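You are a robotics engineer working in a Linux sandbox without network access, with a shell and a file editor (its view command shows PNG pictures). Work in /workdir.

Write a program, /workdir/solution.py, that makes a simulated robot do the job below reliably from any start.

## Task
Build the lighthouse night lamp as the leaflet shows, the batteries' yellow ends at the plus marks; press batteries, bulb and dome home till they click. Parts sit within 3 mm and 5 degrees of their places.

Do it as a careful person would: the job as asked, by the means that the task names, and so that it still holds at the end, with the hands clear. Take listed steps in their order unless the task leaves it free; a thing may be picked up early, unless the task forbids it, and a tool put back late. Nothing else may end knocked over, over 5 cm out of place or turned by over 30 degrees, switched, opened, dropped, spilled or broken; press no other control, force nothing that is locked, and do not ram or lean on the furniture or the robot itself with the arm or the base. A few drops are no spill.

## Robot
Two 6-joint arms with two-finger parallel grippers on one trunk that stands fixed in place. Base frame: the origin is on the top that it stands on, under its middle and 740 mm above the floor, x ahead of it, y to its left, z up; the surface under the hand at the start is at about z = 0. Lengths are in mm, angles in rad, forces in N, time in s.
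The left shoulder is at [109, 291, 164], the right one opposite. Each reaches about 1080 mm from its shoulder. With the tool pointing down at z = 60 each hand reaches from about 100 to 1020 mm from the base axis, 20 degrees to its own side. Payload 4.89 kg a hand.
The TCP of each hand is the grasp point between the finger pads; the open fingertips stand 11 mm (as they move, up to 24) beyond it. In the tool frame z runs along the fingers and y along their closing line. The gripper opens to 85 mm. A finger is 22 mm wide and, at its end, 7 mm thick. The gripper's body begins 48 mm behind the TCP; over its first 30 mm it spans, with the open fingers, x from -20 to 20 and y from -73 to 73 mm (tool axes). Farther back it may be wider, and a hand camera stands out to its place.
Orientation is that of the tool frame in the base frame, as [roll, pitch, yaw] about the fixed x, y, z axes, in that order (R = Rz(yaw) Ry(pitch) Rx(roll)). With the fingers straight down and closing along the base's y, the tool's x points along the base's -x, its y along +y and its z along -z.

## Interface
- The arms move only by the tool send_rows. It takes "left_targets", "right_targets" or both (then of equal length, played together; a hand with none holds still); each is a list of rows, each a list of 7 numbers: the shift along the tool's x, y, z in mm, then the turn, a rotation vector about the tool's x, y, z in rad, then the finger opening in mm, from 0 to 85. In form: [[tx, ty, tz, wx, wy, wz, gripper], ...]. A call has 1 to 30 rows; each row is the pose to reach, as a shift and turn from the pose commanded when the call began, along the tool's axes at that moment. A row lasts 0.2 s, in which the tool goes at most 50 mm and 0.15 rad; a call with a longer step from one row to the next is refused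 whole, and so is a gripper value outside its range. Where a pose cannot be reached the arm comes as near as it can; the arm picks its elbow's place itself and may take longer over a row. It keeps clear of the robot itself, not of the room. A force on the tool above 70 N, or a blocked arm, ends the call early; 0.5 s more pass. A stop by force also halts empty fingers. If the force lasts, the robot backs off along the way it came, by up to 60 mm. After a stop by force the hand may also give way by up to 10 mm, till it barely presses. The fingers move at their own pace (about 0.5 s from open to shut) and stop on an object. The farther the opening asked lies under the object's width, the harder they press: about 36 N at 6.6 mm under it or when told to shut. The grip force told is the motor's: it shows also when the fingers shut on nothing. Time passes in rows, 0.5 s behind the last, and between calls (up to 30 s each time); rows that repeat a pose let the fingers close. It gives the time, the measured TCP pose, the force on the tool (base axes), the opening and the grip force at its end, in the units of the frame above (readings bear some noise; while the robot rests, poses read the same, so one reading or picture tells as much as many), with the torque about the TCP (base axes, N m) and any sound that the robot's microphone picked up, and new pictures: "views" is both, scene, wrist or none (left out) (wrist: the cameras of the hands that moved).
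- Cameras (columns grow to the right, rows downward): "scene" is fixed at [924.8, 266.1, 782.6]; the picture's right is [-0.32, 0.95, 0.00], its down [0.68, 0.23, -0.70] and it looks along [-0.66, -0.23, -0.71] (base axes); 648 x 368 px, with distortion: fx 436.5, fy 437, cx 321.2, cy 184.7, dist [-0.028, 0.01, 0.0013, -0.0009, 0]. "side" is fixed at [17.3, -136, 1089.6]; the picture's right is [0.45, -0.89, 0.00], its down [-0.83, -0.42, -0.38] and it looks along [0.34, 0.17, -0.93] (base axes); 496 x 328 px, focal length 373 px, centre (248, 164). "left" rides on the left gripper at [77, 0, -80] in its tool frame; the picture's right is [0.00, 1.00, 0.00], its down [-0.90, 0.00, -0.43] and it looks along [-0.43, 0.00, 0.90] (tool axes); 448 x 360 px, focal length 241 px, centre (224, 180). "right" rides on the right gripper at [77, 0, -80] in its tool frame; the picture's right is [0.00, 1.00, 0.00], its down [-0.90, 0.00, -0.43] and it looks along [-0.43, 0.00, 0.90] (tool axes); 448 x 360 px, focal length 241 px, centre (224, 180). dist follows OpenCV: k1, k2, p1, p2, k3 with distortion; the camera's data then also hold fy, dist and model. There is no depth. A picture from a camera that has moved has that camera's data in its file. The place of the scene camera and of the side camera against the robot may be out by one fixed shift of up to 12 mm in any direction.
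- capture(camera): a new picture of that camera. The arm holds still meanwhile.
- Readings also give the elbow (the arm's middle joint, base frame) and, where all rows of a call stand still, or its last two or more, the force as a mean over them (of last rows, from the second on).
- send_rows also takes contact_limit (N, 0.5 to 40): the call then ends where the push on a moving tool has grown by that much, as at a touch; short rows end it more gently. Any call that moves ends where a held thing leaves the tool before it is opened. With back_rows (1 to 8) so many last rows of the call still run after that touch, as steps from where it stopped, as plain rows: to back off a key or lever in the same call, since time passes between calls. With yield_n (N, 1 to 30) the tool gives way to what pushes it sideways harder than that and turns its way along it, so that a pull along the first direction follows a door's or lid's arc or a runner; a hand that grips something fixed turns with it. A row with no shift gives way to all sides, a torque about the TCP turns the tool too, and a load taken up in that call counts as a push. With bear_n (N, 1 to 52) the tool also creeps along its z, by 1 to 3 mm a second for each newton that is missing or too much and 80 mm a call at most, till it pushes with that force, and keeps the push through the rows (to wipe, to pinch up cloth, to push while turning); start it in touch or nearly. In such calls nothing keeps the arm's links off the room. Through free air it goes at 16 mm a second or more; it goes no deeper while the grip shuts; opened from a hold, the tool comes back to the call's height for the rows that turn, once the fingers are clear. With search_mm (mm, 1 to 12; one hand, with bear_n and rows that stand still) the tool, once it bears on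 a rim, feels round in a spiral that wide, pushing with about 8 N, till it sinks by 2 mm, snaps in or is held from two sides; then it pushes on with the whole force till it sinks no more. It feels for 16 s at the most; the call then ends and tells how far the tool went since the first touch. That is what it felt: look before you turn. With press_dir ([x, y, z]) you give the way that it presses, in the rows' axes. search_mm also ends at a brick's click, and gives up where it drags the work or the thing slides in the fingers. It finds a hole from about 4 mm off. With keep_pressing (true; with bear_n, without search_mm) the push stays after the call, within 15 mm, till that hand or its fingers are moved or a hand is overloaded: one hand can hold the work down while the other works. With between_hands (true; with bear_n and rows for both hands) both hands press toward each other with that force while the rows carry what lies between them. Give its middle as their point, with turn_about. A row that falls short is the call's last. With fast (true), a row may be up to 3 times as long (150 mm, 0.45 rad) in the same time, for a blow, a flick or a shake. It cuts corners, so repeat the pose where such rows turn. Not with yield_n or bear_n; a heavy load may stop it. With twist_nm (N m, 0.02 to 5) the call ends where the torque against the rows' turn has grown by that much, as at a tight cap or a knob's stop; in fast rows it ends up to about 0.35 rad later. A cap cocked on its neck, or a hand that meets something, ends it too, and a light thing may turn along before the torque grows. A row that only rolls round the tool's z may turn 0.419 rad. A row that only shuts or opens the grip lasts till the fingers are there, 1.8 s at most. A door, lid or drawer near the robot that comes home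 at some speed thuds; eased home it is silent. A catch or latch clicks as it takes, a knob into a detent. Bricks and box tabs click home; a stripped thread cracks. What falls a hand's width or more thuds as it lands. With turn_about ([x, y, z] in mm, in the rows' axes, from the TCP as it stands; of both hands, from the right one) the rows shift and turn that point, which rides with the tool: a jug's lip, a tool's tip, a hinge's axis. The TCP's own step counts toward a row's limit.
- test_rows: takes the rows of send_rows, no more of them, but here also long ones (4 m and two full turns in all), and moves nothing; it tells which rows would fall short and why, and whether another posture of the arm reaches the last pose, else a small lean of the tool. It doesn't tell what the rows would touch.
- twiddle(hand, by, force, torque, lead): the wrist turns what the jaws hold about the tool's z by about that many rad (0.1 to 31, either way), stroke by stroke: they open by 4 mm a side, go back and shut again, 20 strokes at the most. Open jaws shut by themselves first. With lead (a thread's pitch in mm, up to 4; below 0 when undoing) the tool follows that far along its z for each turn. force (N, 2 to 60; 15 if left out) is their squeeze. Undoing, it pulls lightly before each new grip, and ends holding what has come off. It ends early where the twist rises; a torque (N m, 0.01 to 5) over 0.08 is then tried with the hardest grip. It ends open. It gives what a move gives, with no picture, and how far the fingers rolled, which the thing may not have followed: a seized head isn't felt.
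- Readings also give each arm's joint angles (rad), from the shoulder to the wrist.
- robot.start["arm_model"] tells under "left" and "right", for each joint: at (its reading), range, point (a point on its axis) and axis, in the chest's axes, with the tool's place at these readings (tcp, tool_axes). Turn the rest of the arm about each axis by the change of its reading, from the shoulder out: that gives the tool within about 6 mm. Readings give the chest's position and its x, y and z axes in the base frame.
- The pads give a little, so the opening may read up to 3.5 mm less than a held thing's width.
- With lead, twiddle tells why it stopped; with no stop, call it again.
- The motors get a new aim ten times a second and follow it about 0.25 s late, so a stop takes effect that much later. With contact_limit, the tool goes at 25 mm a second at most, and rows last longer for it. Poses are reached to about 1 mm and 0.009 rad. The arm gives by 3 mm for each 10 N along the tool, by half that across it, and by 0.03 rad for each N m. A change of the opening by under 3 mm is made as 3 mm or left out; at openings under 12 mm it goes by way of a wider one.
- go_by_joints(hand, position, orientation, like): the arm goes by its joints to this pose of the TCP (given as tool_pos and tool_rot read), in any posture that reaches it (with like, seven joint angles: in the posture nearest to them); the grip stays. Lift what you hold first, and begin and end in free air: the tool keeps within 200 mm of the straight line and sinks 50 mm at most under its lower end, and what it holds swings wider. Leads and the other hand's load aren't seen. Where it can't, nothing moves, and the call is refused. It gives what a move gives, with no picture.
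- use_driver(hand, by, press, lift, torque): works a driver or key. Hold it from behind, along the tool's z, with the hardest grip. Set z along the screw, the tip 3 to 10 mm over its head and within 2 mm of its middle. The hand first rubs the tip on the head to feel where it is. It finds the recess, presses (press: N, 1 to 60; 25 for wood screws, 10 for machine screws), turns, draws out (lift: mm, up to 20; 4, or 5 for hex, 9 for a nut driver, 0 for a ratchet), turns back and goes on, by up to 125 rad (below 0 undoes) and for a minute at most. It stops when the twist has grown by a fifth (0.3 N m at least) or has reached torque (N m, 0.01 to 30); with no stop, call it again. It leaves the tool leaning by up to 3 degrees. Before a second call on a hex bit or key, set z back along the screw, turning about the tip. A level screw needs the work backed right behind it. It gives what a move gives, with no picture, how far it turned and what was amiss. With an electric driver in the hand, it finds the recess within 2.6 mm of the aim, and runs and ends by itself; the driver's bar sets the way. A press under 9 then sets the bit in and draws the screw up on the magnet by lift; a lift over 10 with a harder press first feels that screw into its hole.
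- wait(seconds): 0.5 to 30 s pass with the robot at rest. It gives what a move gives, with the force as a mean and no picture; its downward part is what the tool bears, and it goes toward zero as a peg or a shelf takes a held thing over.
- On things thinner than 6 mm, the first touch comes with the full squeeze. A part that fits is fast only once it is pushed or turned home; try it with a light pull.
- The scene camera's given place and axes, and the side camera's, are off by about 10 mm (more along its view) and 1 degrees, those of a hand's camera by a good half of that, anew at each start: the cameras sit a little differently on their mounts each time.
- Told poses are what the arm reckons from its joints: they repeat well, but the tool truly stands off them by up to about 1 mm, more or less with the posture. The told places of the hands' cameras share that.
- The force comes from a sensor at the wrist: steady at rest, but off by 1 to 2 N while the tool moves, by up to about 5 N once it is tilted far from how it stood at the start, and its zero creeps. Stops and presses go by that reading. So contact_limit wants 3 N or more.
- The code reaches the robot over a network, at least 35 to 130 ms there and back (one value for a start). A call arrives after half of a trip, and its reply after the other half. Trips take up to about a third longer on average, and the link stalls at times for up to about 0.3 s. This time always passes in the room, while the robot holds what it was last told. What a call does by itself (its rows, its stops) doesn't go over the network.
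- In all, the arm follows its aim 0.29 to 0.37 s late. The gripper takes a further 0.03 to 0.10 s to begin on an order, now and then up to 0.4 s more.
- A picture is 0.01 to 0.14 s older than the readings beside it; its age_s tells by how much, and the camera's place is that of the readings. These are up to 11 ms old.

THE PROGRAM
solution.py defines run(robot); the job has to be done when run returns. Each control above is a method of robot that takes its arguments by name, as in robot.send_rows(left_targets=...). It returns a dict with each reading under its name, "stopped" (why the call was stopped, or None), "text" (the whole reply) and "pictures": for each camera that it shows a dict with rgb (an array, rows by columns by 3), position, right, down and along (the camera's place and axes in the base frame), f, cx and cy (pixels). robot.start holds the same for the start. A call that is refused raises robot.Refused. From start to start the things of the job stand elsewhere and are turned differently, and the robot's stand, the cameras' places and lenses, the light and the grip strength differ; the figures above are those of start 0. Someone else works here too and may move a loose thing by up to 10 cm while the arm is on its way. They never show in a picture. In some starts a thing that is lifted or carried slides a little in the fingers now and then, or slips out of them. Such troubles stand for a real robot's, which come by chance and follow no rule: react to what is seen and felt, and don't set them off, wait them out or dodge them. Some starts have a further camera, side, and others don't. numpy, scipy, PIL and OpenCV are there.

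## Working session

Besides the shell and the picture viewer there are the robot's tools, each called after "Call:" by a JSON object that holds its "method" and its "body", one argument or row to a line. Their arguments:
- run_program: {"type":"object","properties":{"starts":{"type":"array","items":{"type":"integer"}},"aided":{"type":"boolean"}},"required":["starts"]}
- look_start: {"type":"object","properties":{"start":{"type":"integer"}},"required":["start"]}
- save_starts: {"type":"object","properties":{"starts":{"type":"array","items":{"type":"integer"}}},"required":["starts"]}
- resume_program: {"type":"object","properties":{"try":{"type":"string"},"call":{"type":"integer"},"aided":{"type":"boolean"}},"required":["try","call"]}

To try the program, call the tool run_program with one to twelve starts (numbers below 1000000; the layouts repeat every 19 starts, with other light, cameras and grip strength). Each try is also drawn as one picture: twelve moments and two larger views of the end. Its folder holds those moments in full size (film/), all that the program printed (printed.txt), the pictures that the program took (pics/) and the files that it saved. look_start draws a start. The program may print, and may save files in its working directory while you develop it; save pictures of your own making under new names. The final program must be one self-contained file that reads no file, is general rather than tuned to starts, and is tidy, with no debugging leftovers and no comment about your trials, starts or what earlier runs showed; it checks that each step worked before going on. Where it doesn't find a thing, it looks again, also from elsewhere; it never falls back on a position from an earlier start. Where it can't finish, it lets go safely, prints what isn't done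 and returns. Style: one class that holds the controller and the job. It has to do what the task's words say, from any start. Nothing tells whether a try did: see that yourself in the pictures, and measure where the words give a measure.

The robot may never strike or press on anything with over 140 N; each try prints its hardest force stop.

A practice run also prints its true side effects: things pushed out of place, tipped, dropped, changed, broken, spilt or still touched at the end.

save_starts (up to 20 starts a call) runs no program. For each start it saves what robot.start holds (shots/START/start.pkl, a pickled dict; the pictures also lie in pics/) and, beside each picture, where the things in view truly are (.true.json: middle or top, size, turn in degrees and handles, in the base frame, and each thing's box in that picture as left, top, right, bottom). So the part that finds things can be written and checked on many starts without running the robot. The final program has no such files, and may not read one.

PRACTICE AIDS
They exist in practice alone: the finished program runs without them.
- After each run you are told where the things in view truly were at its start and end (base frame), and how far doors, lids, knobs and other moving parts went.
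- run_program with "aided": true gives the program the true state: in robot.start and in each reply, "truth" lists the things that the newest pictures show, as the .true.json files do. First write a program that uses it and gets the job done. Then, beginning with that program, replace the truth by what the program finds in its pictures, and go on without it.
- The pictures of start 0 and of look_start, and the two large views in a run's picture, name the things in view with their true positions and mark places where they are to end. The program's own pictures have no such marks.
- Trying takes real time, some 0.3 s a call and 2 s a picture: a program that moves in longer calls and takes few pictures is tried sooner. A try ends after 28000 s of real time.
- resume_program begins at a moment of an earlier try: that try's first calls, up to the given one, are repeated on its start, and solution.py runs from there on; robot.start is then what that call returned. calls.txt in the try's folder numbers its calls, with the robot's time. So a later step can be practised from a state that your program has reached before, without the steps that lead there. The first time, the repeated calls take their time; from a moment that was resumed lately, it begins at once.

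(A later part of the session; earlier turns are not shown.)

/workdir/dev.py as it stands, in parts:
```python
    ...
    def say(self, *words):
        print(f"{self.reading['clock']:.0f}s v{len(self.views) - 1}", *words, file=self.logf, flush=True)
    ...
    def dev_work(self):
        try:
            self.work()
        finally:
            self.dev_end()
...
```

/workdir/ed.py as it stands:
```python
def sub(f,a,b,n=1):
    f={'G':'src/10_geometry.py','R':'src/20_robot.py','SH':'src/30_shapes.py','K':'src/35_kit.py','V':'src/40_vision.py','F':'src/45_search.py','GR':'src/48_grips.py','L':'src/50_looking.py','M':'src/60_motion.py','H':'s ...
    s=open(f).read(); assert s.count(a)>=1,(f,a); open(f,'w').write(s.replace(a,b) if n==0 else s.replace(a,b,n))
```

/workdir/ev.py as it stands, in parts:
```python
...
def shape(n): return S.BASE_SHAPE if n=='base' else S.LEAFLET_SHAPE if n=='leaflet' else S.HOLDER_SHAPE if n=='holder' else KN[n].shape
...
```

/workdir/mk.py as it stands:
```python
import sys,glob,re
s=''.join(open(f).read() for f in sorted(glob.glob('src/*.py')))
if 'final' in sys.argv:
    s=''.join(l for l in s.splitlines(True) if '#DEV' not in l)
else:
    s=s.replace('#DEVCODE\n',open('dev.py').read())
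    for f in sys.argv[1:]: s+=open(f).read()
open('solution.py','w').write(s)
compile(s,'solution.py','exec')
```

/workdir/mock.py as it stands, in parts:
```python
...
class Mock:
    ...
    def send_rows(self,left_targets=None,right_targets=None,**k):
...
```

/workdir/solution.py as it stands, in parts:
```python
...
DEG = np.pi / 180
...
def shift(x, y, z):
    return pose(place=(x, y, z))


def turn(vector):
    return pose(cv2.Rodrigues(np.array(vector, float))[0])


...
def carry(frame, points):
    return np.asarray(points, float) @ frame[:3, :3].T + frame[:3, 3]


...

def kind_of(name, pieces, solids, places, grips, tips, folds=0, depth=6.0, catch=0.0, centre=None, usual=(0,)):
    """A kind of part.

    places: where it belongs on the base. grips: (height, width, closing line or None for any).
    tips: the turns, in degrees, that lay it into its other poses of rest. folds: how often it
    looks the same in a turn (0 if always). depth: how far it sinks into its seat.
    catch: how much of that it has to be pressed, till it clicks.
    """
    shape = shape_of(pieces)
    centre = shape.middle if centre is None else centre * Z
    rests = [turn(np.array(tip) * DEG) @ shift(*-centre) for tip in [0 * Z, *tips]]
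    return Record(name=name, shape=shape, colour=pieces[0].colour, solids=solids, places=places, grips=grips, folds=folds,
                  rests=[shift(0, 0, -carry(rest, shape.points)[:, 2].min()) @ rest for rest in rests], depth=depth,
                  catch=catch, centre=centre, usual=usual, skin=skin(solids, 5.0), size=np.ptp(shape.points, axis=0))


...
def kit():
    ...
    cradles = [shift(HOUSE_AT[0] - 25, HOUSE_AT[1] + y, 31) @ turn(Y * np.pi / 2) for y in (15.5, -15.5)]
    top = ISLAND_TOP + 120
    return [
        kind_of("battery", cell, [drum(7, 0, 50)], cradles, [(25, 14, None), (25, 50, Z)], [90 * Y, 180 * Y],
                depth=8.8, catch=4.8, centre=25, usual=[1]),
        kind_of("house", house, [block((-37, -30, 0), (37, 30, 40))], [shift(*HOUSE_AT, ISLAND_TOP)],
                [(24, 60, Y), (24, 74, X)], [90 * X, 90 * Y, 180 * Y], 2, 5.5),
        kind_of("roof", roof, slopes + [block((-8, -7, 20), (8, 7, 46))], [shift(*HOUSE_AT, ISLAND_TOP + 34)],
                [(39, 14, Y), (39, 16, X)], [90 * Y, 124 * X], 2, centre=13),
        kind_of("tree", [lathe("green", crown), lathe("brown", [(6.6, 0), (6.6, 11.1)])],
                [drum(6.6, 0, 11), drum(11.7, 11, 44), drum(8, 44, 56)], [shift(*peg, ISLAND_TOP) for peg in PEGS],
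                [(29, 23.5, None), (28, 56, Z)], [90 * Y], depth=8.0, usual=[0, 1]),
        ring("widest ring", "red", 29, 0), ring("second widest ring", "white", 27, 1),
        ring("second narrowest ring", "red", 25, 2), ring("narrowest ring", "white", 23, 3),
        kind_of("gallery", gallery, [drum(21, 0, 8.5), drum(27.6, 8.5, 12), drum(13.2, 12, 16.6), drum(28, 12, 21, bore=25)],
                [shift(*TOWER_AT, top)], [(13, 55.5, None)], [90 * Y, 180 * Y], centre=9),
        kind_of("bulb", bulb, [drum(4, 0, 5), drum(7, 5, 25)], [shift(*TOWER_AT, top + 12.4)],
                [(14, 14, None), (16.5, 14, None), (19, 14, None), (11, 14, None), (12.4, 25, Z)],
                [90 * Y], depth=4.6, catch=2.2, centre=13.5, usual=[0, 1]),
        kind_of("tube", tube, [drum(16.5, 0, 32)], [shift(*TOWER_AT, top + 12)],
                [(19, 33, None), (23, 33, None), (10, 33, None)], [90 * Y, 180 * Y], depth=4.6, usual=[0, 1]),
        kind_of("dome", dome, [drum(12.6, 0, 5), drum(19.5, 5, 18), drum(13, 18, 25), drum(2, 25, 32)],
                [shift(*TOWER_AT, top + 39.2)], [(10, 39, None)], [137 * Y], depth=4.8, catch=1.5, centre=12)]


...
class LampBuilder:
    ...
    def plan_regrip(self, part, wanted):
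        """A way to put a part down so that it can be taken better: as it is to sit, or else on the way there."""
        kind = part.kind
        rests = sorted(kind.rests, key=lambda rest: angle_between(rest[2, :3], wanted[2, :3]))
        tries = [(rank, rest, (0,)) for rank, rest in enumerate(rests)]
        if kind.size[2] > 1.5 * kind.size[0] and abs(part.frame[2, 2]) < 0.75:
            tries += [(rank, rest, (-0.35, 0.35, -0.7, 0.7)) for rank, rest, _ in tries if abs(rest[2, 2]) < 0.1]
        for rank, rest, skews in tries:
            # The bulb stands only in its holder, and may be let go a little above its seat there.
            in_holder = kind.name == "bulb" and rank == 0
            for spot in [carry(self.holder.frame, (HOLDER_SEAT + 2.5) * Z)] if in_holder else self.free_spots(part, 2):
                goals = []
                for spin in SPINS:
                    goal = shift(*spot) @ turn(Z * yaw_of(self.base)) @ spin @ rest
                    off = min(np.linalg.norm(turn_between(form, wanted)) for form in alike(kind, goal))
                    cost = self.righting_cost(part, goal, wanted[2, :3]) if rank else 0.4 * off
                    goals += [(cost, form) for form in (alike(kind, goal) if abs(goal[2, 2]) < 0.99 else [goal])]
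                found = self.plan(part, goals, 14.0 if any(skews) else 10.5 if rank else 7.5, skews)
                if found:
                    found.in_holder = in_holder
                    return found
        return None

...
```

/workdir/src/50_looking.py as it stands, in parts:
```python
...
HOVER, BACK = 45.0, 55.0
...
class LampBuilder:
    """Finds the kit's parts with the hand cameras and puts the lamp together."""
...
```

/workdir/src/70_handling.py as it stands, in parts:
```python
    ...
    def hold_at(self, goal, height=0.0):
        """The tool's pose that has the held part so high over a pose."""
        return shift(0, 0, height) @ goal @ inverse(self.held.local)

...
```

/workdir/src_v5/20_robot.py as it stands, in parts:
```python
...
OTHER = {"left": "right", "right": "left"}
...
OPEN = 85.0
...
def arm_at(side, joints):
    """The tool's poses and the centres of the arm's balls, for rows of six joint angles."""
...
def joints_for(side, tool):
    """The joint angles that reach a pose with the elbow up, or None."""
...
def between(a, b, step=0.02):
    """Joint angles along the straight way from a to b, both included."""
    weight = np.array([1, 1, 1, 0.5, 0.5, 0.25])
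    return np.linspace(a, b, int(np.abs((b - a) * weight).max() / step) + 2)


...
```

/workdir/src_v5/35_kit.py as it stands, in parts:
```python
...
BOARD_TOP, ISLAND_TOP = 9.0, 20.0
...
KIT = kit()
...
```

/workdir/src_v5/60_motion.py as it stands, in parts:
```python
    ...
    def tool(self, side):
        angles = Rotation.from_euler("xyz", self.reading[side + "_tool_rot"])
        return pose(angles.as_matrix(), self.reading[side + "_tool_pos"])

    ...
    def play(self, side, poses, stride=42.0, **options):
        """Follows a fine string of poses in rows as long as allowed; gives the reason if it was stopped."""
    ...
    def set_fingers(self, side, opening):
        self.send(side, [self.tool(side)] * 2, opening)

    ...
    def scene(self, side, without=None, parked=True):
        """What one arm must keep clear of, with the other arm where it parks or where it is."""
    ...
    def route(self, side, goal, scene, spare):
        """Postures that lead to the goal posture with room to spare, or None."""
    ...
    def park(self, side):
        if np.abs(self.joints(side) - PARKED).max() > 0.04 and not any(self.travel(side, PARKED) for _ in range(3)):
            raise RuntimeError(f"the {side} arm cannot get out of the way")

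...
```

```bash
cd /workdir; cp -r src src_v6; cat ed.py; python3 - <<'E'
from ed import *
sub(K,'''def kind_of(name, pieces, solids, places, grips, tips, folds=0, depth=6.0, catch=0.0, centre=None, usual=(0,)):''',
'''def kind_of(name, pieces, solids, places, grips, tips, folds=0, depth=6.0, catch=0.0, centre=None, usual=(0,), leans=()):''')
sub(K,'''    catch: how much of that it has to be pressed, till it clicks.
    """''','''    catch: how much of that it has to be pressed, till it clicks. usual: the rests in which it is laid out.
    leans: turns, in degrees, from which it falls back upright.
    """

    def grounded(tip):
        frame = turn(np.array(tip) * DEG) @ shift(*-centre)
        return shift(0, 0, -carry(frame, shape.points)[:, 2].min()) @ frame
''')
sub(K,'''    rests = [turn(np.array(tip) * DEG) @ shift(*-centre) for tip in [0 * Z, *tips]]
''','')
sub(K,'''                  rests=[shift(0, 0, -carry(rest, shape.points)[:, 2].min()) @ rest for rest in rests], depth=depth,
''','''                  rests=[grounded(tip) for tip in [0 * Z, *tips]], leans=[grounded(lean) for lean in leans], depth=depth,
''')
sub(K,'''[(39, 14, Y), (39, 16, X)], [90 * Y, 124 * X], 2, centre=13),''','''[(39, 14, Y), (39, 16, X), (13, 80, X)], [90 * Y, 124 * X], 2, centre=13, leans=[34 * X]),''')
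sub(K,'''[(10, 39, None)], [137 * Y], depth=4.8, catch=1.5, centre=12)]''','''[(10, 39, None)], [137 * Y], depth=4.8, catch=1.5, centre=12,
                leans=[32 * Y, 47 * Y])]''')
sub(H,'''        tries = [(rank, rest, (0,)) for rank, rest in enumerate(rests)]
''','''        tries = [(rank, rest, (0,)) for rank, rest in enumerate(rests)]
        # A part that lies too far over to be righted in one turn is let go leaning, and falls upright.
        tries[1:1] = [(0, lean, (0,)) for lean in kind.leans]
''')
E
python3 mk.py final; cp solution.py cand.py; cp final_v3.py solution.py; timeout 550 python3 deadends.py cand.py roof,dome 1 8
```

```text
def sub(f,a,b,n=1):
    f={'G':'src/10_geometry.py','R':'src/20_robot.py','SH':'src/30_shapes.py','K':'src/35_kit.py','V':'src/40_vision.py','F':'src/45_search.py','GR':'src/48_grips.py','L':'src/50_looking.py','M':'src/60_motion.py','H':'src/70_handling.py','D':'dev.py'}.get(f,f)
    s=open(f).read(); assert s.count(a)>=1,(f,a); open(f,'w').write(s.replace(a,b) if n==0 else s.replace(a,b,n))
roof rest 0 (0) 0s 0(0.2) | 0(0.3) | 0(0.8) | 0(0.3) | 0(0.2) | 0(0.2) | 0(0.3) | 0(0.2)
roof rest 1 (90) 2s 0(4.9)>0(0.2) | 0(5.2)>0(0.2) | 0(4.8)>0(0.2) | 0(4.8)>0(0.2) | 0(4.7)>0(0.2) | 0(4.8)>0(0.2) | 0(4.7)>0(0.2) | 0(6.0)>0(0.2)
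roof rest 2 (124) 31s FAIL[ 413. -176.] X | FAIL[291. 408.] X | FAIL[293. 379.] X | FAIL[ 326. -416.] X | FAIL[ 307. -250.] X | FAIL[ 357. -183.] X | FAIL[310. 393.] X | FAIL[ 282. -350.] X
dome rest 0 (0) 17s 0(0.7) | 0(0.7) | 0(0.8) | 0(0.8) | 0(0.8) | 0(0.8) | 0(0.8) | 0(0.8)
dome rest 1 (137) 49s FAIL[ 404. -374.] 137(0.3)>137(0.3)>137(0.3)>137(0.3)>137(0.3)>137(0.3)>137(0.3)>137(0.3) | FAIL[ 430. -382.] 137(0.5)>137(0.5)>137(0.4)>137(0.4)>137(0.4)>137(0.4)>137(0.4)>137(0.4) | FAIL[ 362. -215.] 137(0.2)>137(0.2)>137(0.2)>137(0.2)>137(0.2)>137(0.2)>137(0.2)>137(0.2) | FAIL[ 171. -115.] 137(0.2)>137(0.2)>137(0.2)>137(0.2)>137(0.2)>137(0.2)>137(0.2)>137(0.2) | FAIL[349. 263.] 137(0.4)>137(0.2)>137(0.2)>137(0.2)>137(0.2)>137(0.2)>137(0.2)>137(0.2) | FAIL[258. 279.] 137(0.2)>137(0.2)>137(0.2)>137(0.2)>137(0.2)>137(0.2)>137(0.2)>137(0.2) | FAIL[420. 285.] 137(0.5)>137(0.3)>137(0.3)>137(0.4)>137(0.8)>137(0.7)>137(0.7)>137(0.7) | FAIL[ 364. -261.] 137(0.3)>137(0.2)>137(0.2)>137(0.2)>137(0.2)>137(0.2)>137(0.2)>137(0.2)Traceback (most recent call last):
  File "<stdin>", line 2, in <module>
NameError: name 'K' is not defined
```

```bash
cd /workdir; python3 - <<'E'
from ed import *
K,H='K','H'
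sub(K,'''def kind_of(name, pieces, solids, places, grips, tips, folds=0, depth=6.0, catch=0.0, centre=None, usual=(0,)):''',
'''def kind_of(name, pieces, solids, places, grips, tips, folds=0, depth=6.0, catch=0.0, centre=None, usual=(0,), leans=()):''')
sub(K,'''    catch: how much of that it has to be pressed, till it clicks.
    """''','''    catch: how much of that it has to be pressed, till it clicks. usual: the rests in which it is laid out.
    leans: the turns, in degrees, from which it falls back upright.
    """

    def grounded(tip):
        frame = turn(np.array(tip) * DEG) @ shift(*-centre)
        return shift(0, 0, -carry(frame, shape.points)[:, 2].min()) @ frame
''')
sub(K,'''    rests = [turn(np.array(tip) * DEG) @ shift(*-centre) for tip in [0 * Z, *tips]]
''','')
sub(K,'''                  rests=[shift(0, 0, -carry(rest, shape.points)[:, 2].min()) @ rest for rest in rests], depth=depth,
''','''                  rests=[grounded(tip) for tip in [0 * Z, *tips]], leans=[grounded(lean) for lean in leans], depth=depth,
''')
sub(K,'''[(39, 14, Y), (39, 16, X)], [90 * Y, 124 * X], 2, centre=13),''','''[(39, 14, Y), (39, 16, X), (13, 80, X)], [90 * Y, 124 * X], 2, centre=13, leans=[34 * X]),''')
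sub(K,'''[(10, 39, None)], [137 * Y], depth=4.8, catch=1.5, centre=12)]''','''[(10, 39, None)], [137 * Y], depth=4.8, catch=1.5, centre=12,
                leans=[32 * Y, 47 * Y])]''')
sub(H,'''        tries = [(rank, rest, (0,)) for rank, rest in enumerate(rests)]
''','''        tries = [(rank, rest, (0,)) for rank, rest in enumerate(rests)]
        # A part that lies too far over to be righted in one turn is let go leaning, and falls upright.
        tries[1:1] = [(0, lean, (0,)) for lean in kind.leans]
''')
E
python3 mk.py final; cp solution.py cand.py; cp final_v3.py solution.py; timeout 550 python3 deadends.py cand.py roof,dome 1 8
```

```text
roof rest 0 (0) 0s 0(0.2) | 0(0.3) | 0(0.8) | 0(0.3) | 0(0.2) | 0(0.2) | 0(0.3) | 0(0.2)
roof rest 1 (90) 2s 0(4.9)>0(0.2) | 0(5.2)>0(0.2) | 0(4.8)>0(0.2) | 0(4.8)>0(0.2) | 0(4.7)>0(0.2) | 0(4.8)>0(0.2) | 0(4.7)>0(0.2) | 0(6.0)>0(0.2)
roof rest 2 (124) 4s 34(5.5)>0(0.2) | 124(1.0)>34(5.4)>0(0.2) | 34(5.4)>0(0.2) | 34(5.4)>0(0.2) | 34(5.9)>0(0.2) | 34(5.3)>0(0.2) | 34(5.4)>0(0.2) | 34(5.6)>0(0.2)
dome rest 0 (0) 17s 0(0.7) | 0(0.7) | 0(0.8) | 0(0.8) | 0(0.8) | 0(0.8) | 0(0.8) | 0(0.8)
dome rest 1 (137) 56s 32(6.7)>0(0.8) | 32(6.7)>0(0.8) | 32(7.0)>0(0.7) | 137(0.2)>32(6.8)>0(0.7) | 32(6.7)>0(0.8) | 47(5.4)>0(0.8) | 32(6.7)>0(0.8) | 137(0.3)>32(6.7)>0(0.8)
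```

```bash
cd /workdir; cat > x_530.py <<'E'


_survey = LampBuilder.survey
def resumed_survey(self):
    self.base = shift(335, -80, 9) @ turn(Z * -np.pi / 2)
    self.leaflet = self.base @ shift(47, 163, -BOARD_TOP) @ turn(Z * np.pi / 2) @ turn(Y * 26.5 * DEG)
    places = [place for kind in KIT for place in kind.places]
    for part, place in list(zip(self.parts, places))[:13]:
        part.place, part.frame, part.clicked = place, self.base @ place, True
    _survey(self)
LampBuilder.survey = resumed_survey


def run(robot):
    still = [[0, 0, 0, 0, 0, 0, 85]]
    robot.start = robot.send_rows(left_targets=still, right_targets=still, views="both")
    LampBuilder(robot).dev_work()
E
python3 mk.py x_530.py; python3 -c "
import cand as S
print([k.name for k in S.KIT for _ in k.places])"
```

```text
['battery', 'battery', 'house', 'roof', 'tree', 'tree', 'widest ring', 'second widest ring', 'second narrowest ring', 'narrowest ring', 'gallery', 'bulb', 'tube', 'dome']
```

Call:
{"method": "resume_program", "body": {
  "try": "031_start530",
  "call": 901,
  "aided": true
}}

```text
start 530: the program ran to its end; ended at 1862 s after 132 calls; force stops 0; side effects: none; picture: runs/032_start530/film.png
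truly, at the start (base frame, mm): keeper house middle [395.0, -280.0, 29.0], turned -90.0 degrees; house roof middle [440.0, -441.0, 32.0], turned 46.0 degrees; widest tower ring middle [398.0, 119.0, 27.0], turned 78.0 degrees; second widest tower ring middle [456.0, 290.0, 27.0], turned -6.0 degrees; second narrowest tower ring middle [430.0, 192.0, 27.0], turned 88.0 degrees; narrowest tower ring middle [320.0, 110.0, 27.0], turned -90.0 degrees; lantern gallery middle [305.0, -405.0, 20.0], turned -90.0 degrees; lantern tube middle [96.0, 214.0, 16.0], turned -83.0 degrees; poplar tree middle [57.0, 120.0, 28.0], turned 61.0 degrees; poplar tree middle [287.0, 296.0, 37.0], turned -115.0 degrees; lamp battery middle [170.0, -175.0, 7.0], turned 6.0 degrees; lamp battery middle [150.0, -53.0, 7.0], turned -18.0 degrees; lantern bulb middle [147.0, 237.0, 7.0], turned 22.0 degrees; lantern dome middle [239.0, -455.0, 25.0], turned -7.0 degrees; lighthouse leaflet middle [594.0, -127.0, 133.0], turned -88.0 degrees; lighthouse island base middle [335.0, -80.0, 26.0], turned -90.0 degrees
truly, at the end (base frame, mm): keeper house middle [352.0, -121.0, 49.0], turned -90.0 degrees; house roof middle [352.0, -121.0, 86.0], turned 90.0 degrees; widest tower ring middle [349.0, -17.0, 47.0], turned 60.0 degrees; second widest tower ring middle [349.0, -17.0, 77.0], turned -91.0 degrees; second narrowest tower ring middle [349.0, -17.0, 107.0], turned 55.0 degrees; narrowest tower ring middle [349.0, -17.0, 137.0], turned -91.0 degrees; lantern gallery middle [349.0, -18.0, 160.0], turned -65.0 degrees; lantern tube middle [349.0, -18.0, 177.0], turned -127.0 degrees; poplar tree middle [282.0, -58.0, 57.0], turned 77.0 degrees; poplar tree middle [283.0, -171.0, 57.0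], turned -176.0 degrees; lantern bulb middle [349.0, -18.0, 174.0], turned 168.0 degrees; lantern dome middle [349.0, -18.0, 204.0], turned 98.0 degrees
The lamp is built.
clock 1862 cpu 14 calls 128 views 35
```

```bash
cd /workdir; cut -c1-230 runs/032_start530/dev.txt
```

```text
1686s v13 holder 0.81 3 [-345.8 -100.5   -0. ] [334.9 -80.    9. ] -90.07
1686s v13 found dome sc 0.58 sh 2.6 rest - [439.2 142.7  21.8] d [0. 0. 0.] tilt 1.8 yaw -4.9 T[435.0, 143.0, 22.0] err[ 4.3 -0.4  3.8] tilt 139 yaw 175.0
1696s v15 refit dome sc 0.74 sh 2.0 rest None [435.3 141.5  22.6] d [-3.9 -1.2  0.9] tilt 142.3 yaw 86.0 T[435.0, 143.0, 22.0] err[ 0.4  0.9 -2.5] tilt 139 yaw 175.0
1696s v15 plan dome stage [428. 135.  20.] left cost 5.91 w 39/49 skew 0 lean 52/43 [16.8 -0.  10. ]
1713s v16 last dome sc 0.68 sh 4.0 rest - [434.7 140.3  23.9] d [-0.7 -1.2  1.3] tilt 143.5 yaw -85.9 T[435.0, 143.0, 22.0] err[-0.4 -0.4 -1.3] tilt 139 yaw 175.0
1720s v16   gripped 38.4 39 [0.3 0.1 0.2] [3.8, 1.4, -2.2] 26.2
1730s v17   hold  sc 0.69 sh 0.89 [-0.2  0.   0.3] [-0.  1.  0.] w 38.4 T[436.0, 141.0, 77.0] err[ 1.8  1.2 -1. ] tilt 42 yaw 125.0
1736s v17   felt -1.14 [0.5, -2.0, 1.6] stopped in row 14  []
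1751s v19 refit dome sc 0.61 sh 2.0 rest 0 [423.6 132.3  21. ] d [-11.9  -6.9  -6. ] tilt 0.0 yaw -4.0 T[424.0, 131.0, 25.0] err[-0.4  1.3 -0. ] tilt 0 yaw 124.0
1751s v19 plan dome direct left cost 0.64 w 39/49 skew 0 lean 0/0 [ 0.   0.  26.8]
1756s v20 last dome sc 0.67 sh 4.0 rest - [423.7 132.4  21. ] d [0.1 0.1 0. ] tilt 0.0 yaw -3.9 T[424.0, 131.0, 25.0] err[-0.3  1.4 -0. ] tilt 0 yaw 124.0
1762s v20   gripped 38.8 39 [-0.1 -0.1  0.2] [0.3, 0.2, 1.4] 26.1
1768s v21   hold  sc 0.74 sh 0.88 [-0.2 -0.  -0.1] [-0.  0. -0.] w 38.8 T[348.0, -17.0, 250.0] err[ 1.   1.5 -0.3] tilt 1 yaw 98.0
1768s v21   aim sc 0.63 sh 0.82 [ 0.08 -0.17 -0.12] 0.07
1772s v22   hold  sc 0.69 sh 0.88 [-0.1 -0.1 -0. ] [-0.  0. -0.] w 38.8 T[348.0, -17.0, 218.0] err[ 1.2  1.1 -0.5] tilt 0 yaw 98.0
1772s v22   aim sc 0.65 sh 1.44 [ 0.05 -0.31 -0.22] 0.07
1780s v22   felt 0.55 [0.3, 0.5, 1.1] stopped in row 16  []
1780s v22   in at (0.0, 0.0) [349.1 -16.4 188. ]
1782s v22   pressed 12 [349.4 -16.8 215.3] [-1.5, 2.4, 12.8] 38.8 []
1784s v22   pressed 22 [349.5 -16.8 215.1] [-0.1, 2.5, 21.4] 38.8 []
1796s v24 built dome sc 0.71 sh 2.0 rest - [347.7 -18.  199.9] d [-1.4 -1.6 -0.1] tilt 1.4 yaw -89.9 T[348.0, -18.0, 205.0] err[-0.2 -0.  -1.1] tilt 0 yaw 98.0
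1807s v24   tips touch [ 0.7 -0.2  1.9] [-0.4, 0.7, 1.6]
1809s v24   pressed 20 [348.8 -18.6 243.7] [-0.9, 3.2, 19.1] 0.0 []
1811s v24   STOP/SOUND left {'bear_n': 32, 'press_dir': [-0.006999942833473392, -0.0035925578418417965, 0.9999690466851867]}  ['heard: snap']
1811s v24   pressed 32 [348.9 -18.5 242.8] [-1.0, 2.0, 30.5] 0.0 ['heard: snap']
1824s v26 built dome sc 0.76 sh 2.0 rest - [349.6 -17.5 199.7] d [ 1.9  0.5 -0.2] tilt 0.3 yaw -89.8 T[349.0, -18.0, 204.0] err[ 0.6  0.5 -0.3] tilt 0 yaw 98.0
1824s v26 PLACED dome T[349.0, -18.0, 204.0] err[0.6 0.5 0.2] tilt 0 yaw 98.0
1831s v28 built dome sc 0.77 sh 2.0 rest - [348.4 -17.5 199.3] d [-1.1  0.  -0.9] tilt 0.3 yaw -89.7 T[349.0, -18.0, 204.0] err[-0.6  0.5 -0.7] tilt 0 yaw 98.0
1839s v30 built roof sc 0.86 sh 1.9 rest - [ 351.6 -120.4   75.5] d [ 0.6 -0.4 -0.5] tilt 0.1 yaw -90.0 T[352.0, -121.0, 86.0] err[-0.4  0.6 -0.5] tilt 0 yaw 90.0
1847s v32 built tree sc 0.81 sh 2.0 rest - [282.1 -57.9  55.8] d [-0.7  0.1 -1. ] tilt 0.8 yaw -90.0 T[282.0, -58.0, 57.0] err[ 0.1  0.1 -1. ] tilt 0 yaw 77.0
1856s v34 built tree sc 0.69 sh 2.0 rest - [ 282.7 -171.7   56.1] d [-0.1 -0.7 -0.7] tilt 0.4 yaw -90.1 T[283.0, -171.0, 57.0] err[-0.3 -0.7 -0.7] tilt 0 yaw -176.0
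```

```bash
cd /workdir; cat > x_drop.py <<'E'


_carry_to = LampBuilder.carry_to
def carry_to(self, goal):
    if not hasattr(self, 'rng'):
        self.rng = np.random.default_rng(int(abs(self.robot.start['pictures']['left']['rgb'].astype(float).sum())) % 100000)
        self.doomed = set(self.rng.choice(14, 4, replace=False).tolist()) | {int(self.rng.choice([3, 13]))}
    part, side = self.held.part, self.held.side
    number = next(k for k, p in enumerate(self.parts) if p is part)
    joints = joints_for(side, self.hold_at(goal, HOVER))
    if number in self.doomed and joints is not None:
        self.doomed.discard(number)
        self.park(OTHER[side])
        path = self.route(side, joints, self.scene(side, parked=False), 4)
        if path:
            way = np.vstack([between(a, b, 0.005) for a, b in zip(path, path[1:])])
            tools = arm_at(side, way)[0]
            k = int(len(way) * self.rng.uniform(0.1, 0.85))
            self.play(side, tools[1:k + 1])
            keep = self.opening[side]
            self.say('FORCED DROP', part.kind.name, self.tool(side)[:3, 3].round())
            self.opening[side] = min(OPEN, self.held.width + 14)
            self.play(side, tools[k:k + 60])
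            self.set_fingers(side, keep)
            return False
    return _carry_to(self, goal)
LampBuilder.carry_to = carry_to
E
python3 mk.py x_drop.py
```

```text
(no output)
```

Call:
{"method": "run_program", "body": {
  "starts": [600,601,602,603,604,605],
  "aided": true
}}

```text
start 600: the program ran to its end; ended at 228 s after 126 calls; force stops 0; side effects: none; picture: runs/033_start600/film.png
truly, at the start (base frame, mm): keeper house middle [406.0, -199.0, 29.0], turned -46.0 degrees; house roof middle [469.0, -365.0, 32.0], turned -77.0 degrees; widest tower ring middle [415.0, 215.0, 27.0], turned -90.0 degrees; second widest tower ring middle [477.0, 390.0, 25.0], turned 146.0 degrees; second narrowest tower ring middle [415.0, 310.0, 27.0], turned -90.0 degrees; narrowest tower ring middle [320.0, 210.0, 27.0], turned -90.0 degrees; lantern gallery middle [305.0, -305.0, 20.0], turned -90.0 degrees; lantern tube middle [166.0, 392.0, 16.0], turned 88.0 degrees; poplar tree middle [264.0, 409.0, 37.0], turned -48.0 degrees; poplar tree middle [155.0, -27.0, 28.0], turned -86.0 degrees; lamp battery middle [153.0, -202.0, 7.0], turned 94.0 degrees; lamp battery middle [158.0, -120.0, 7.0], turned 119.0 degrees; lantern bulb middle [186.0, 285.0, 11.0], turned -161.0 degrees; lantern dome middle [142.0, -282.0, 16.0], turned 101.0 degrees; lighthouse leaflet middle [597.0, 15.0, 133.0], turned -89.0 degrees
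truly, at the end (base frame, mm): keeper house middle [406.0, -199.0, 29.0], turned -46.0 degrees; house roof middle [469.0, -365.0, 32.0], turned -77.0 degrees; widest tower ring middle [415.0, 215.0, 27.0], turned -90.0 degrees; second widest tower ring middle [477.0, 390.0, 25.0], turned 146.0 degrees; second narrowest tower ring middle [415.0, 310.0, 27.0], turned -90.0 degrees; narrowest tower ring middle [320.0, 210.0, 27.0], turned -90.0 degrees; lantern gallery middle [305.0, -305.0, 20.0], turned -90.0 degrees; lantern tube middle [166.0, 392.0, 16.0], turned 88.0 degrees; poplar tree middle [264.0, 409.0, 37.0], turned -48.0 degrees; poplar tree middle [155.0, -27.0, 28.0], turned -86.0 degrees; lamp battery middle [153.0, -202.0, 7.0], turned 94.0 degrees; lamp battery middle [287.0, -48.0, 36.0], turned -139.0 degrees; lantern bulb middle [186.0, 285.0, 11.0], turned -161.0 degrees; lantern dome middle [142.0, -282.0, 16.0], turned 101.0 degrees
Stopped: the battery is nowhere to be seen.
Not done: battery, battery, house, roof, tree, tree, widest ring, second widest ring, second narrowest ring, narrowest ring, gallery, bulb, tube, dome.
clock 228 cpu 14 calls 118 views 43

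start 601: the program ran to its end; ended at 1250 s after 751 calls; force stops 0; side effects: none; picture: runs/033_start601/film.png
truly, at the start (base frame, mm): keeper house middle [411.0, -197.0, 29.0], turned -8.0 degrees; house roof middle [414.0, -350.0, 32.0], turned -118.0 degrees; widest tower ring middle [429.0, 222.0, 27.0], turned 16.0 degrees; second widest tower ring middle [342.0, 423.0, 24.0], turned -49.0 degrees; second narrowest tower ring middle [395.0, 322.0, 27.0], turned -42.0 degrees; narrowest tower ring middle [320.0, 210.0, 27.0], turned -90.0 degrees; lantern gallery middle [305.0, -305.0, 20.0], turned -90.0 degrees; lantern tube middle [203.0, 423.0, 21.0], turned 49.0 degrees; poplar tree middle [235.0, 190.0, 37.0], turned -90.0 degrees; poplar tree middle [158.0, 154.0, 28.0], turned 157.0 degrees; lamp battery middle [158.0, 34.0, 7.0], turned 139.0 degrees; lamp battery middle [147.0, -164.0, 7.0], turned 68.0 degrees; lantern bulb middle [163.0, 281.0, 7.0], turned -5.0 degrees; lantern dome middle [134.0, -296.0, 16.0], turned 32.0 degrees; lighthouse leaflet middle [591.0, -3.0, 133.0], turned -90.0 degrees; lighthouse island base middle [335.0, 20.0, 26.0], turned -90.0 degrees
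truly, at the end (base frame, mm): keeper house middle [351.0, -20.0, 49.0], turned 90.0 degrees; house roof middle [351.0, -20.0, 86.0], turned -90.0 degrees; widest tower ring middle [349.0, 84.0, 47.0], turned 20.0 degrees; second widest tower ring middle [349.0, 85.0, 77.0], turned 0.0 degrees; second narrowest tower ring middle [349.0, 85.0, 107.0], turned -49.0 degrees; narrowest tower ring middle [349.0, 85.0, 137.0], turned -90.0 degrees; lantern gallery middle [349.0, 85.0, 160.0], turned -31.0 degrees; lantern tube middle [349.0, 85.0, 177.0], turned 25.0 degrees; poplar tree middle [283.0, 42.0, 57.0], turned -104.0 degrees; poplar tree middle [283.0, -71.0, 57.0], turned 125.0 degrees; lamp battery middle [336.0, -20.0, 40.0], turned -90.0 degrees; lamp battery middle [367.0, -20.0, 40.0], turned -90.0 degrees; lantern dome middle [349.0, 85.0, 204.0], turned 127.0 degrees
The lamp is built.
clock 1250 cpu 64 calls 706 views 170

start 602: the program ran to its end; ended at 1471 s after 795 calls; force stops 0; side effects: none; picture: runs/033_start602/film.png
truly, at the start (base frame, mm): keeper house middle [448.0, -185.0, 29.0], turned 67.0 degrees; house roof middle [462.0, -353.0, 32.0], turned -83.0 degrees; widest tower ring middle [415.0, 215.0, 27.0], turned -90.0 degrees; second widest tower ring middle [320.0, 305.0, 27.0], turned -90.0 degrees; second narrowest tower ring middle [435.0, 357.0, 27.0], turned -144.0 degrees; narrowest tower ring middle [320.0, 210.0, 27.0], turned -90.0 degrees; lantern gallery middle [305.0, -305.0, 20.0], turned -90.0 degrees; lantern tube middle [152.0, 306.0, 16.0], turned -51.0 degrees; poplar tree middle [106.0, 124.0, 28.0], turned 78.0 degrees; poplar tree middle [197.0, 25.0, 37.0], turned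 -14.0 degrees; lamp battery middle [176.0, -235.0, 7.0], turned -70.0 degrees; lamp battery middle [163.0, -23.0, 7.0], turned 177.0 degrees; lantern bulb middle [213.0, 387.0, 16.0], turned -76.0 degrees; lantern dome middle [153.0, -302.0, 16.0], turned -104.0 degrees; lighthouse leaflet middle [600.0, 20.0, 133.0], turned -90.0 degrees; lighthouse island base middle [335.0, 20.0, 26.0], turned -90.0 degrees
truly, at the end (base frame, mm): keeper house middle [351.0, -21.0, 49.0], turned 90.0 degrees; house roof middle [352.0, -21.0, 86.0], turned -90.0 degrees; widest tower ring middle [349.0, 83.0, 47.0], turned -93.0 degrees; second widest tower ring middle [349.0, 84.0, 77.0], turned -92.0 degrees; second narrowest tower ring middle [350.0, 84.0, 107.0], turned -160.0 degrees; narrowest tower ring middle [350.0, 84.0, 137.0], turned -88.0 degrees; lantern gallery middle [423.0, 33.0, 32.0], turned 97.0 degrees; lantern tube middle [152.0, 306.0, 16.0], turned -51.0 degrees; poplar tree middle [282.0, 41.0, 57.0], turned 61.0 degrees; poplar tree middle [283.0, -71.0, 57.0], turned 57.0 degrees; lamp battery middle [367.0, -21.0, 40.0], turned -90.0 degrees; lamp battery middle [336.0, -21.0, 40.0], turned -90.0 degrees; lantern bulb middle [173.0, 390.0, 7.0], turned 34.0 degrees; lantern dome middle [153.0, -302.0, 16.0], turned -104.0 degrees
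Stopped: the gallery is nowhere to be seen.
Not done: narrowest ring, gallery, bulb, tube, dome.
clock 1471 cpu 147 calls 743 views 190

start 603: the program ran to its end; ended at 248 s after 124 calls; force stops 0; side effects: none; picture: runs/033_start603/film.png
truly, at the start (base frame, mm): keeper house middle [395.0, -180.0, 29.0], turned -90.0 degrees; house roof middle [472.0, -344.0, 32.0], turned -172.0 degrees; widest tower ring middle [425.0, 237.0, 27.0], turned -104.0 degrees; second widest tower ring middle [484.0, 389.0, 24.0], turned 25.0 degrees; second narrowest tower ring middle [390.0, 332.0, 27.0], turned 96.0 degrees; narrowest tower ring middle [320.0, 210.0, 27.0], turned -90.0 degrees; lantern gallery middle [305.0, -305.0, 20.0], turned -90.0 degrees; lantern tube middle [235.0, 310.0, 25.0], turned -90.0 degrees; poplar tree middle [145.0, -71.0, 28.0], turned -70.0 degrees; poplar tree middle [126.0, 235.0, 28.0], turned -85.0 degrees; lamp battery middle [166.0, -122.0, 7.0], turned -158.0 degrees; lamp battery middle [149.0, 9.0, 7.0], turned 14.0 degrees; lantern bulb middle [200.0, 424.0, 7.0], turned 77.0 degrees; lantern dome middle [133.0, -281.0, 16.0], turned 160.0 degrees; lighthouse leaflet middle [594.0, 9.0, 133.0], turned -89.0 degrees; lighthouse island base middle [335.0, 20.0, 26.0], turned -90.0 degrees
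truly, at the end (base frame, mm): keeper house middle [395.0, -180.0, 29.0], turned -90.0 degrees; house roof middle [472.0, -344.0, 32.0], turned -172.0 degrees; widest tower ring middle [425.0, 237.0, 27.0], turned -104.0 degrees; second widest tower ring middle [484.0, 389.0, 24.0], turned 25.0 degrees; second narrowest tower ring middle [390.0, 332.0, 27.0], turned 96.0 degrees; narrowest tower ring middle [320.0, 210.0, 27.0], turned -90.0 degrees; lantern gallery middle [305.0, -305.0, 20.0], turned -90.0 degrees; lantern tube middle [235.0, 310.0, 25.0], turned -90.0 degrees; poplar tree middle [145.0, -71.0, 28.0], turned -70.0 degrees; poplar tree middle [126.0, 235.0, 28.0], turned -85.0 degrees; lamp battery middle [306.0, -27.0, 36.0], turned -137.0 degrees; lamp battery middle [149.0, 9.0, 7.0], turned 14.0 degrees; lantern bulb middle [200.0, 424.0, 7.0], turned 77.0 degrees; lantern dome middle [133.0, -281.0, 16.0], turned 160.0 degrees
Stopped: the battery is nowhere to be seen.
Not done: battery, battery, house, roof, tree, tree, widest ring, second widest ring, second narrowest ring, narrowest ring, gallery, bulb, tube, dome.
clock 248 cpu 20 calls 116 views 43

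start 604: the program ran to its end; ended at 953 s after 577 calls; force stops 0; side effects: none; picture: runs/033_start604/film.png
truly, at the start (base frame, mm): keeper house middle [443.0, -181.0, 29.0], turned 152.0 degrees; house roof middle [411.0, -376.0, 31.0], turned 135.0 degrees; widest tower ring middle [421.0, 227.0, 27.0], turned 162.0 degrees; second widest tower ring middle [320.0, 305.0, 27.0], turned -90.0 degrees; second narrowest tower ring middle [455.0, 370.0, 27.0], turned 52.0 degrees; narrowest tower ring middle [320.0, 210.0, 27.0], turned -90.0 degrees; lantern gallery middle [311.0, -368.0, 20.0], turned 13.0 degrees; lantern tube middle [235.0, 310.0, 25.0], turned -90.0 degrees; poplar tree middle [156.0, 150.0, 28.0], turned 168.0 degrees; poplar tree middle [171.0, -49.0, 28.0], turned -169.0 degrees; lamp battery middle [129.0, -175.0, 7.0], turned 166.0 degrees; lamp battery middle [164.0, -229.0, 7.0], turned -29.0 degrees; lantern bulb middle [173.0, 361.0, 7.0], turned -115.0 degrees; lantern dome middle [124.0, -299.0, 16.0], turned 115.0 degrees; lighthouse leaflet middle [600.0, 20.0, 133.0], turned -90.0 degrees; lighthouse island base middle [335.0, 20.0, 26.0], turned -90.0 degrees
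truly, at the end (base frame, mm): keeper house middle [351.0, -20.0, 49.0], turned 90.0 degrees; house roof middle [351.0, -20.0, 86.0], turned 90.0 degrees; widest tower ring middle [421.0, 227.0, 27.0], turned 163.0 degrees; second widest tower ring middle [320.0, 305.0, 27.0], turned -90.0 degrees; second narrowest tower ring middle [455.0, 370.0, 27.0], turned 52.0 degrees; narrowest tower ring middle [320.0, 210.0, 27.0], turned -90.0 degrees; lantern gallery middle [311.0, -368.0, 20.0], turned 13.0 degrees; lantern tube middle [235.0, 310.0, 25.0], turned -90.0 degrees; poplar tree middle [156.0, 150.0, 28.0], turned 168.0 degrees; poplar tree middle [264.0, 25.0, 57.0], turned -166.0 degrees; lamp battery middle [367.0, -21.0, 40.0], turned -90.0 degrees; lamp battery middle [336.0, -21.0, 40.0], turned -90.0 degrees; lantern bulb middle [173.0, 361.0, 7.0], turned -115.0 degrees; lantern dome middle [124.0, -299.0, 16.0], turned 115.0 degrees
Stopped: the tree cannot be made out.
Not done: tree, tree, widest ring, second widest ring, second narrowest ring, narrowest ring, gallery, bulb, tube, dome.
clock 953 cpu 42 calls 530 views 189

start 605: the program ran to its end; ended at 267 s after 132 calls; force stops 0; side effects: none; picture: runs/033_start605/film.png
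truly, at the start (base frame, mm): keeper house middle [419.0, -188.0, 29.0], turned 10.0 degrees; house roof middle [446.0, -275.0, 32.0], turned 176.0 degrees; widest tower ring middle [405.0, 202.0, 27.0], turned -163.0 degrees; second widest tower ring middle [433.0, 386.0, 27.0], turned -115.0 degrees; second narrowest tower ring middle [401.0, 283.0, 27.0], turned -22.0 degrees; narrowest tower ring middle [320.0, 210.0, 27.0], turned -90.0 degrees; lantern gallery middle [305.0, -305.0, 20.0], turned -90.0 degrees; lantern tube middle [117.0, 283.0, 16.0], turned -92.0 degrees; poplar tree middle [82.0, 180.0, 28.0], turned 105.0 degrees; poplar tree middle [153.0, 307.0, 12.0], turned 145.0 degrees; lamp battery middle [172.0, -110.0, 7.0], turned 102.0 degrees; lamp battery middle [164.0, -209.0, 7.0], turned 165.0 degrees; lantern bulb middle [186.0, 401.0, 9.0], turned -151.0 degrees; lantern dome middle [120.0, -300.0, 16.0], turned 52.0 degrees; lighthouse leaflet middle [592.0, 24.0, 133.0], turned -89.0 degrees; lighthouse island base middle [335.0, 20.0, 26.0], turned -90.0 degrees
truly, at the end (base frame, mm): keeper house middle [419.0, -188.0, 29.0], turned 10.0 degrees; house roof middle [446.0, -275.0, 32.0], turned 176.0 degrees; widest tower ring middle [405.0, 202.0, 27.0], turned -162.0 degrees; second widest tower ring middle [433.0, 386.0, 27.0], turned -115.0 degrees; second narrowest tower ring middle [401.0, 283.0, 27.0], turned -22.0 degrees; narrowest tower ring middle [320.0, 210.0, 27.0], turned -90.0 degrees; lantern gallery middle [305.0, -305.0, 20.0], turned -90.0 degrees; lantern tube middle [117.0, 283.0, 16.0], turned -92.0 degrees; poplar tree middle [82.0, 180.0, 28.0], turned 105.0 degrees; poplar tree middle [153.0, 307.0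, 12.0], turned 145.0 degrees; lamp battery middle [367.0, -20.0, 40.0], turned -91.0 degrees; lamp battery middle [233.0, -157.0, 28.0], turned -161.0 degrees; lantern bulb middle [186.0, 401.0, 9.0], turned -151.0 degrees; lantern dome middle [120.0, -300.0, 16.0], turned 52.0 degrees
Stopped: the battery cannot be made out.
Not done: battery, house, roof, tree, tree, widest ring, second widest ring, second narrowest ring, narrowest ring, gallery, bulb, tube, dome.
clock 267 cpu 18 calls 128 views 42
```

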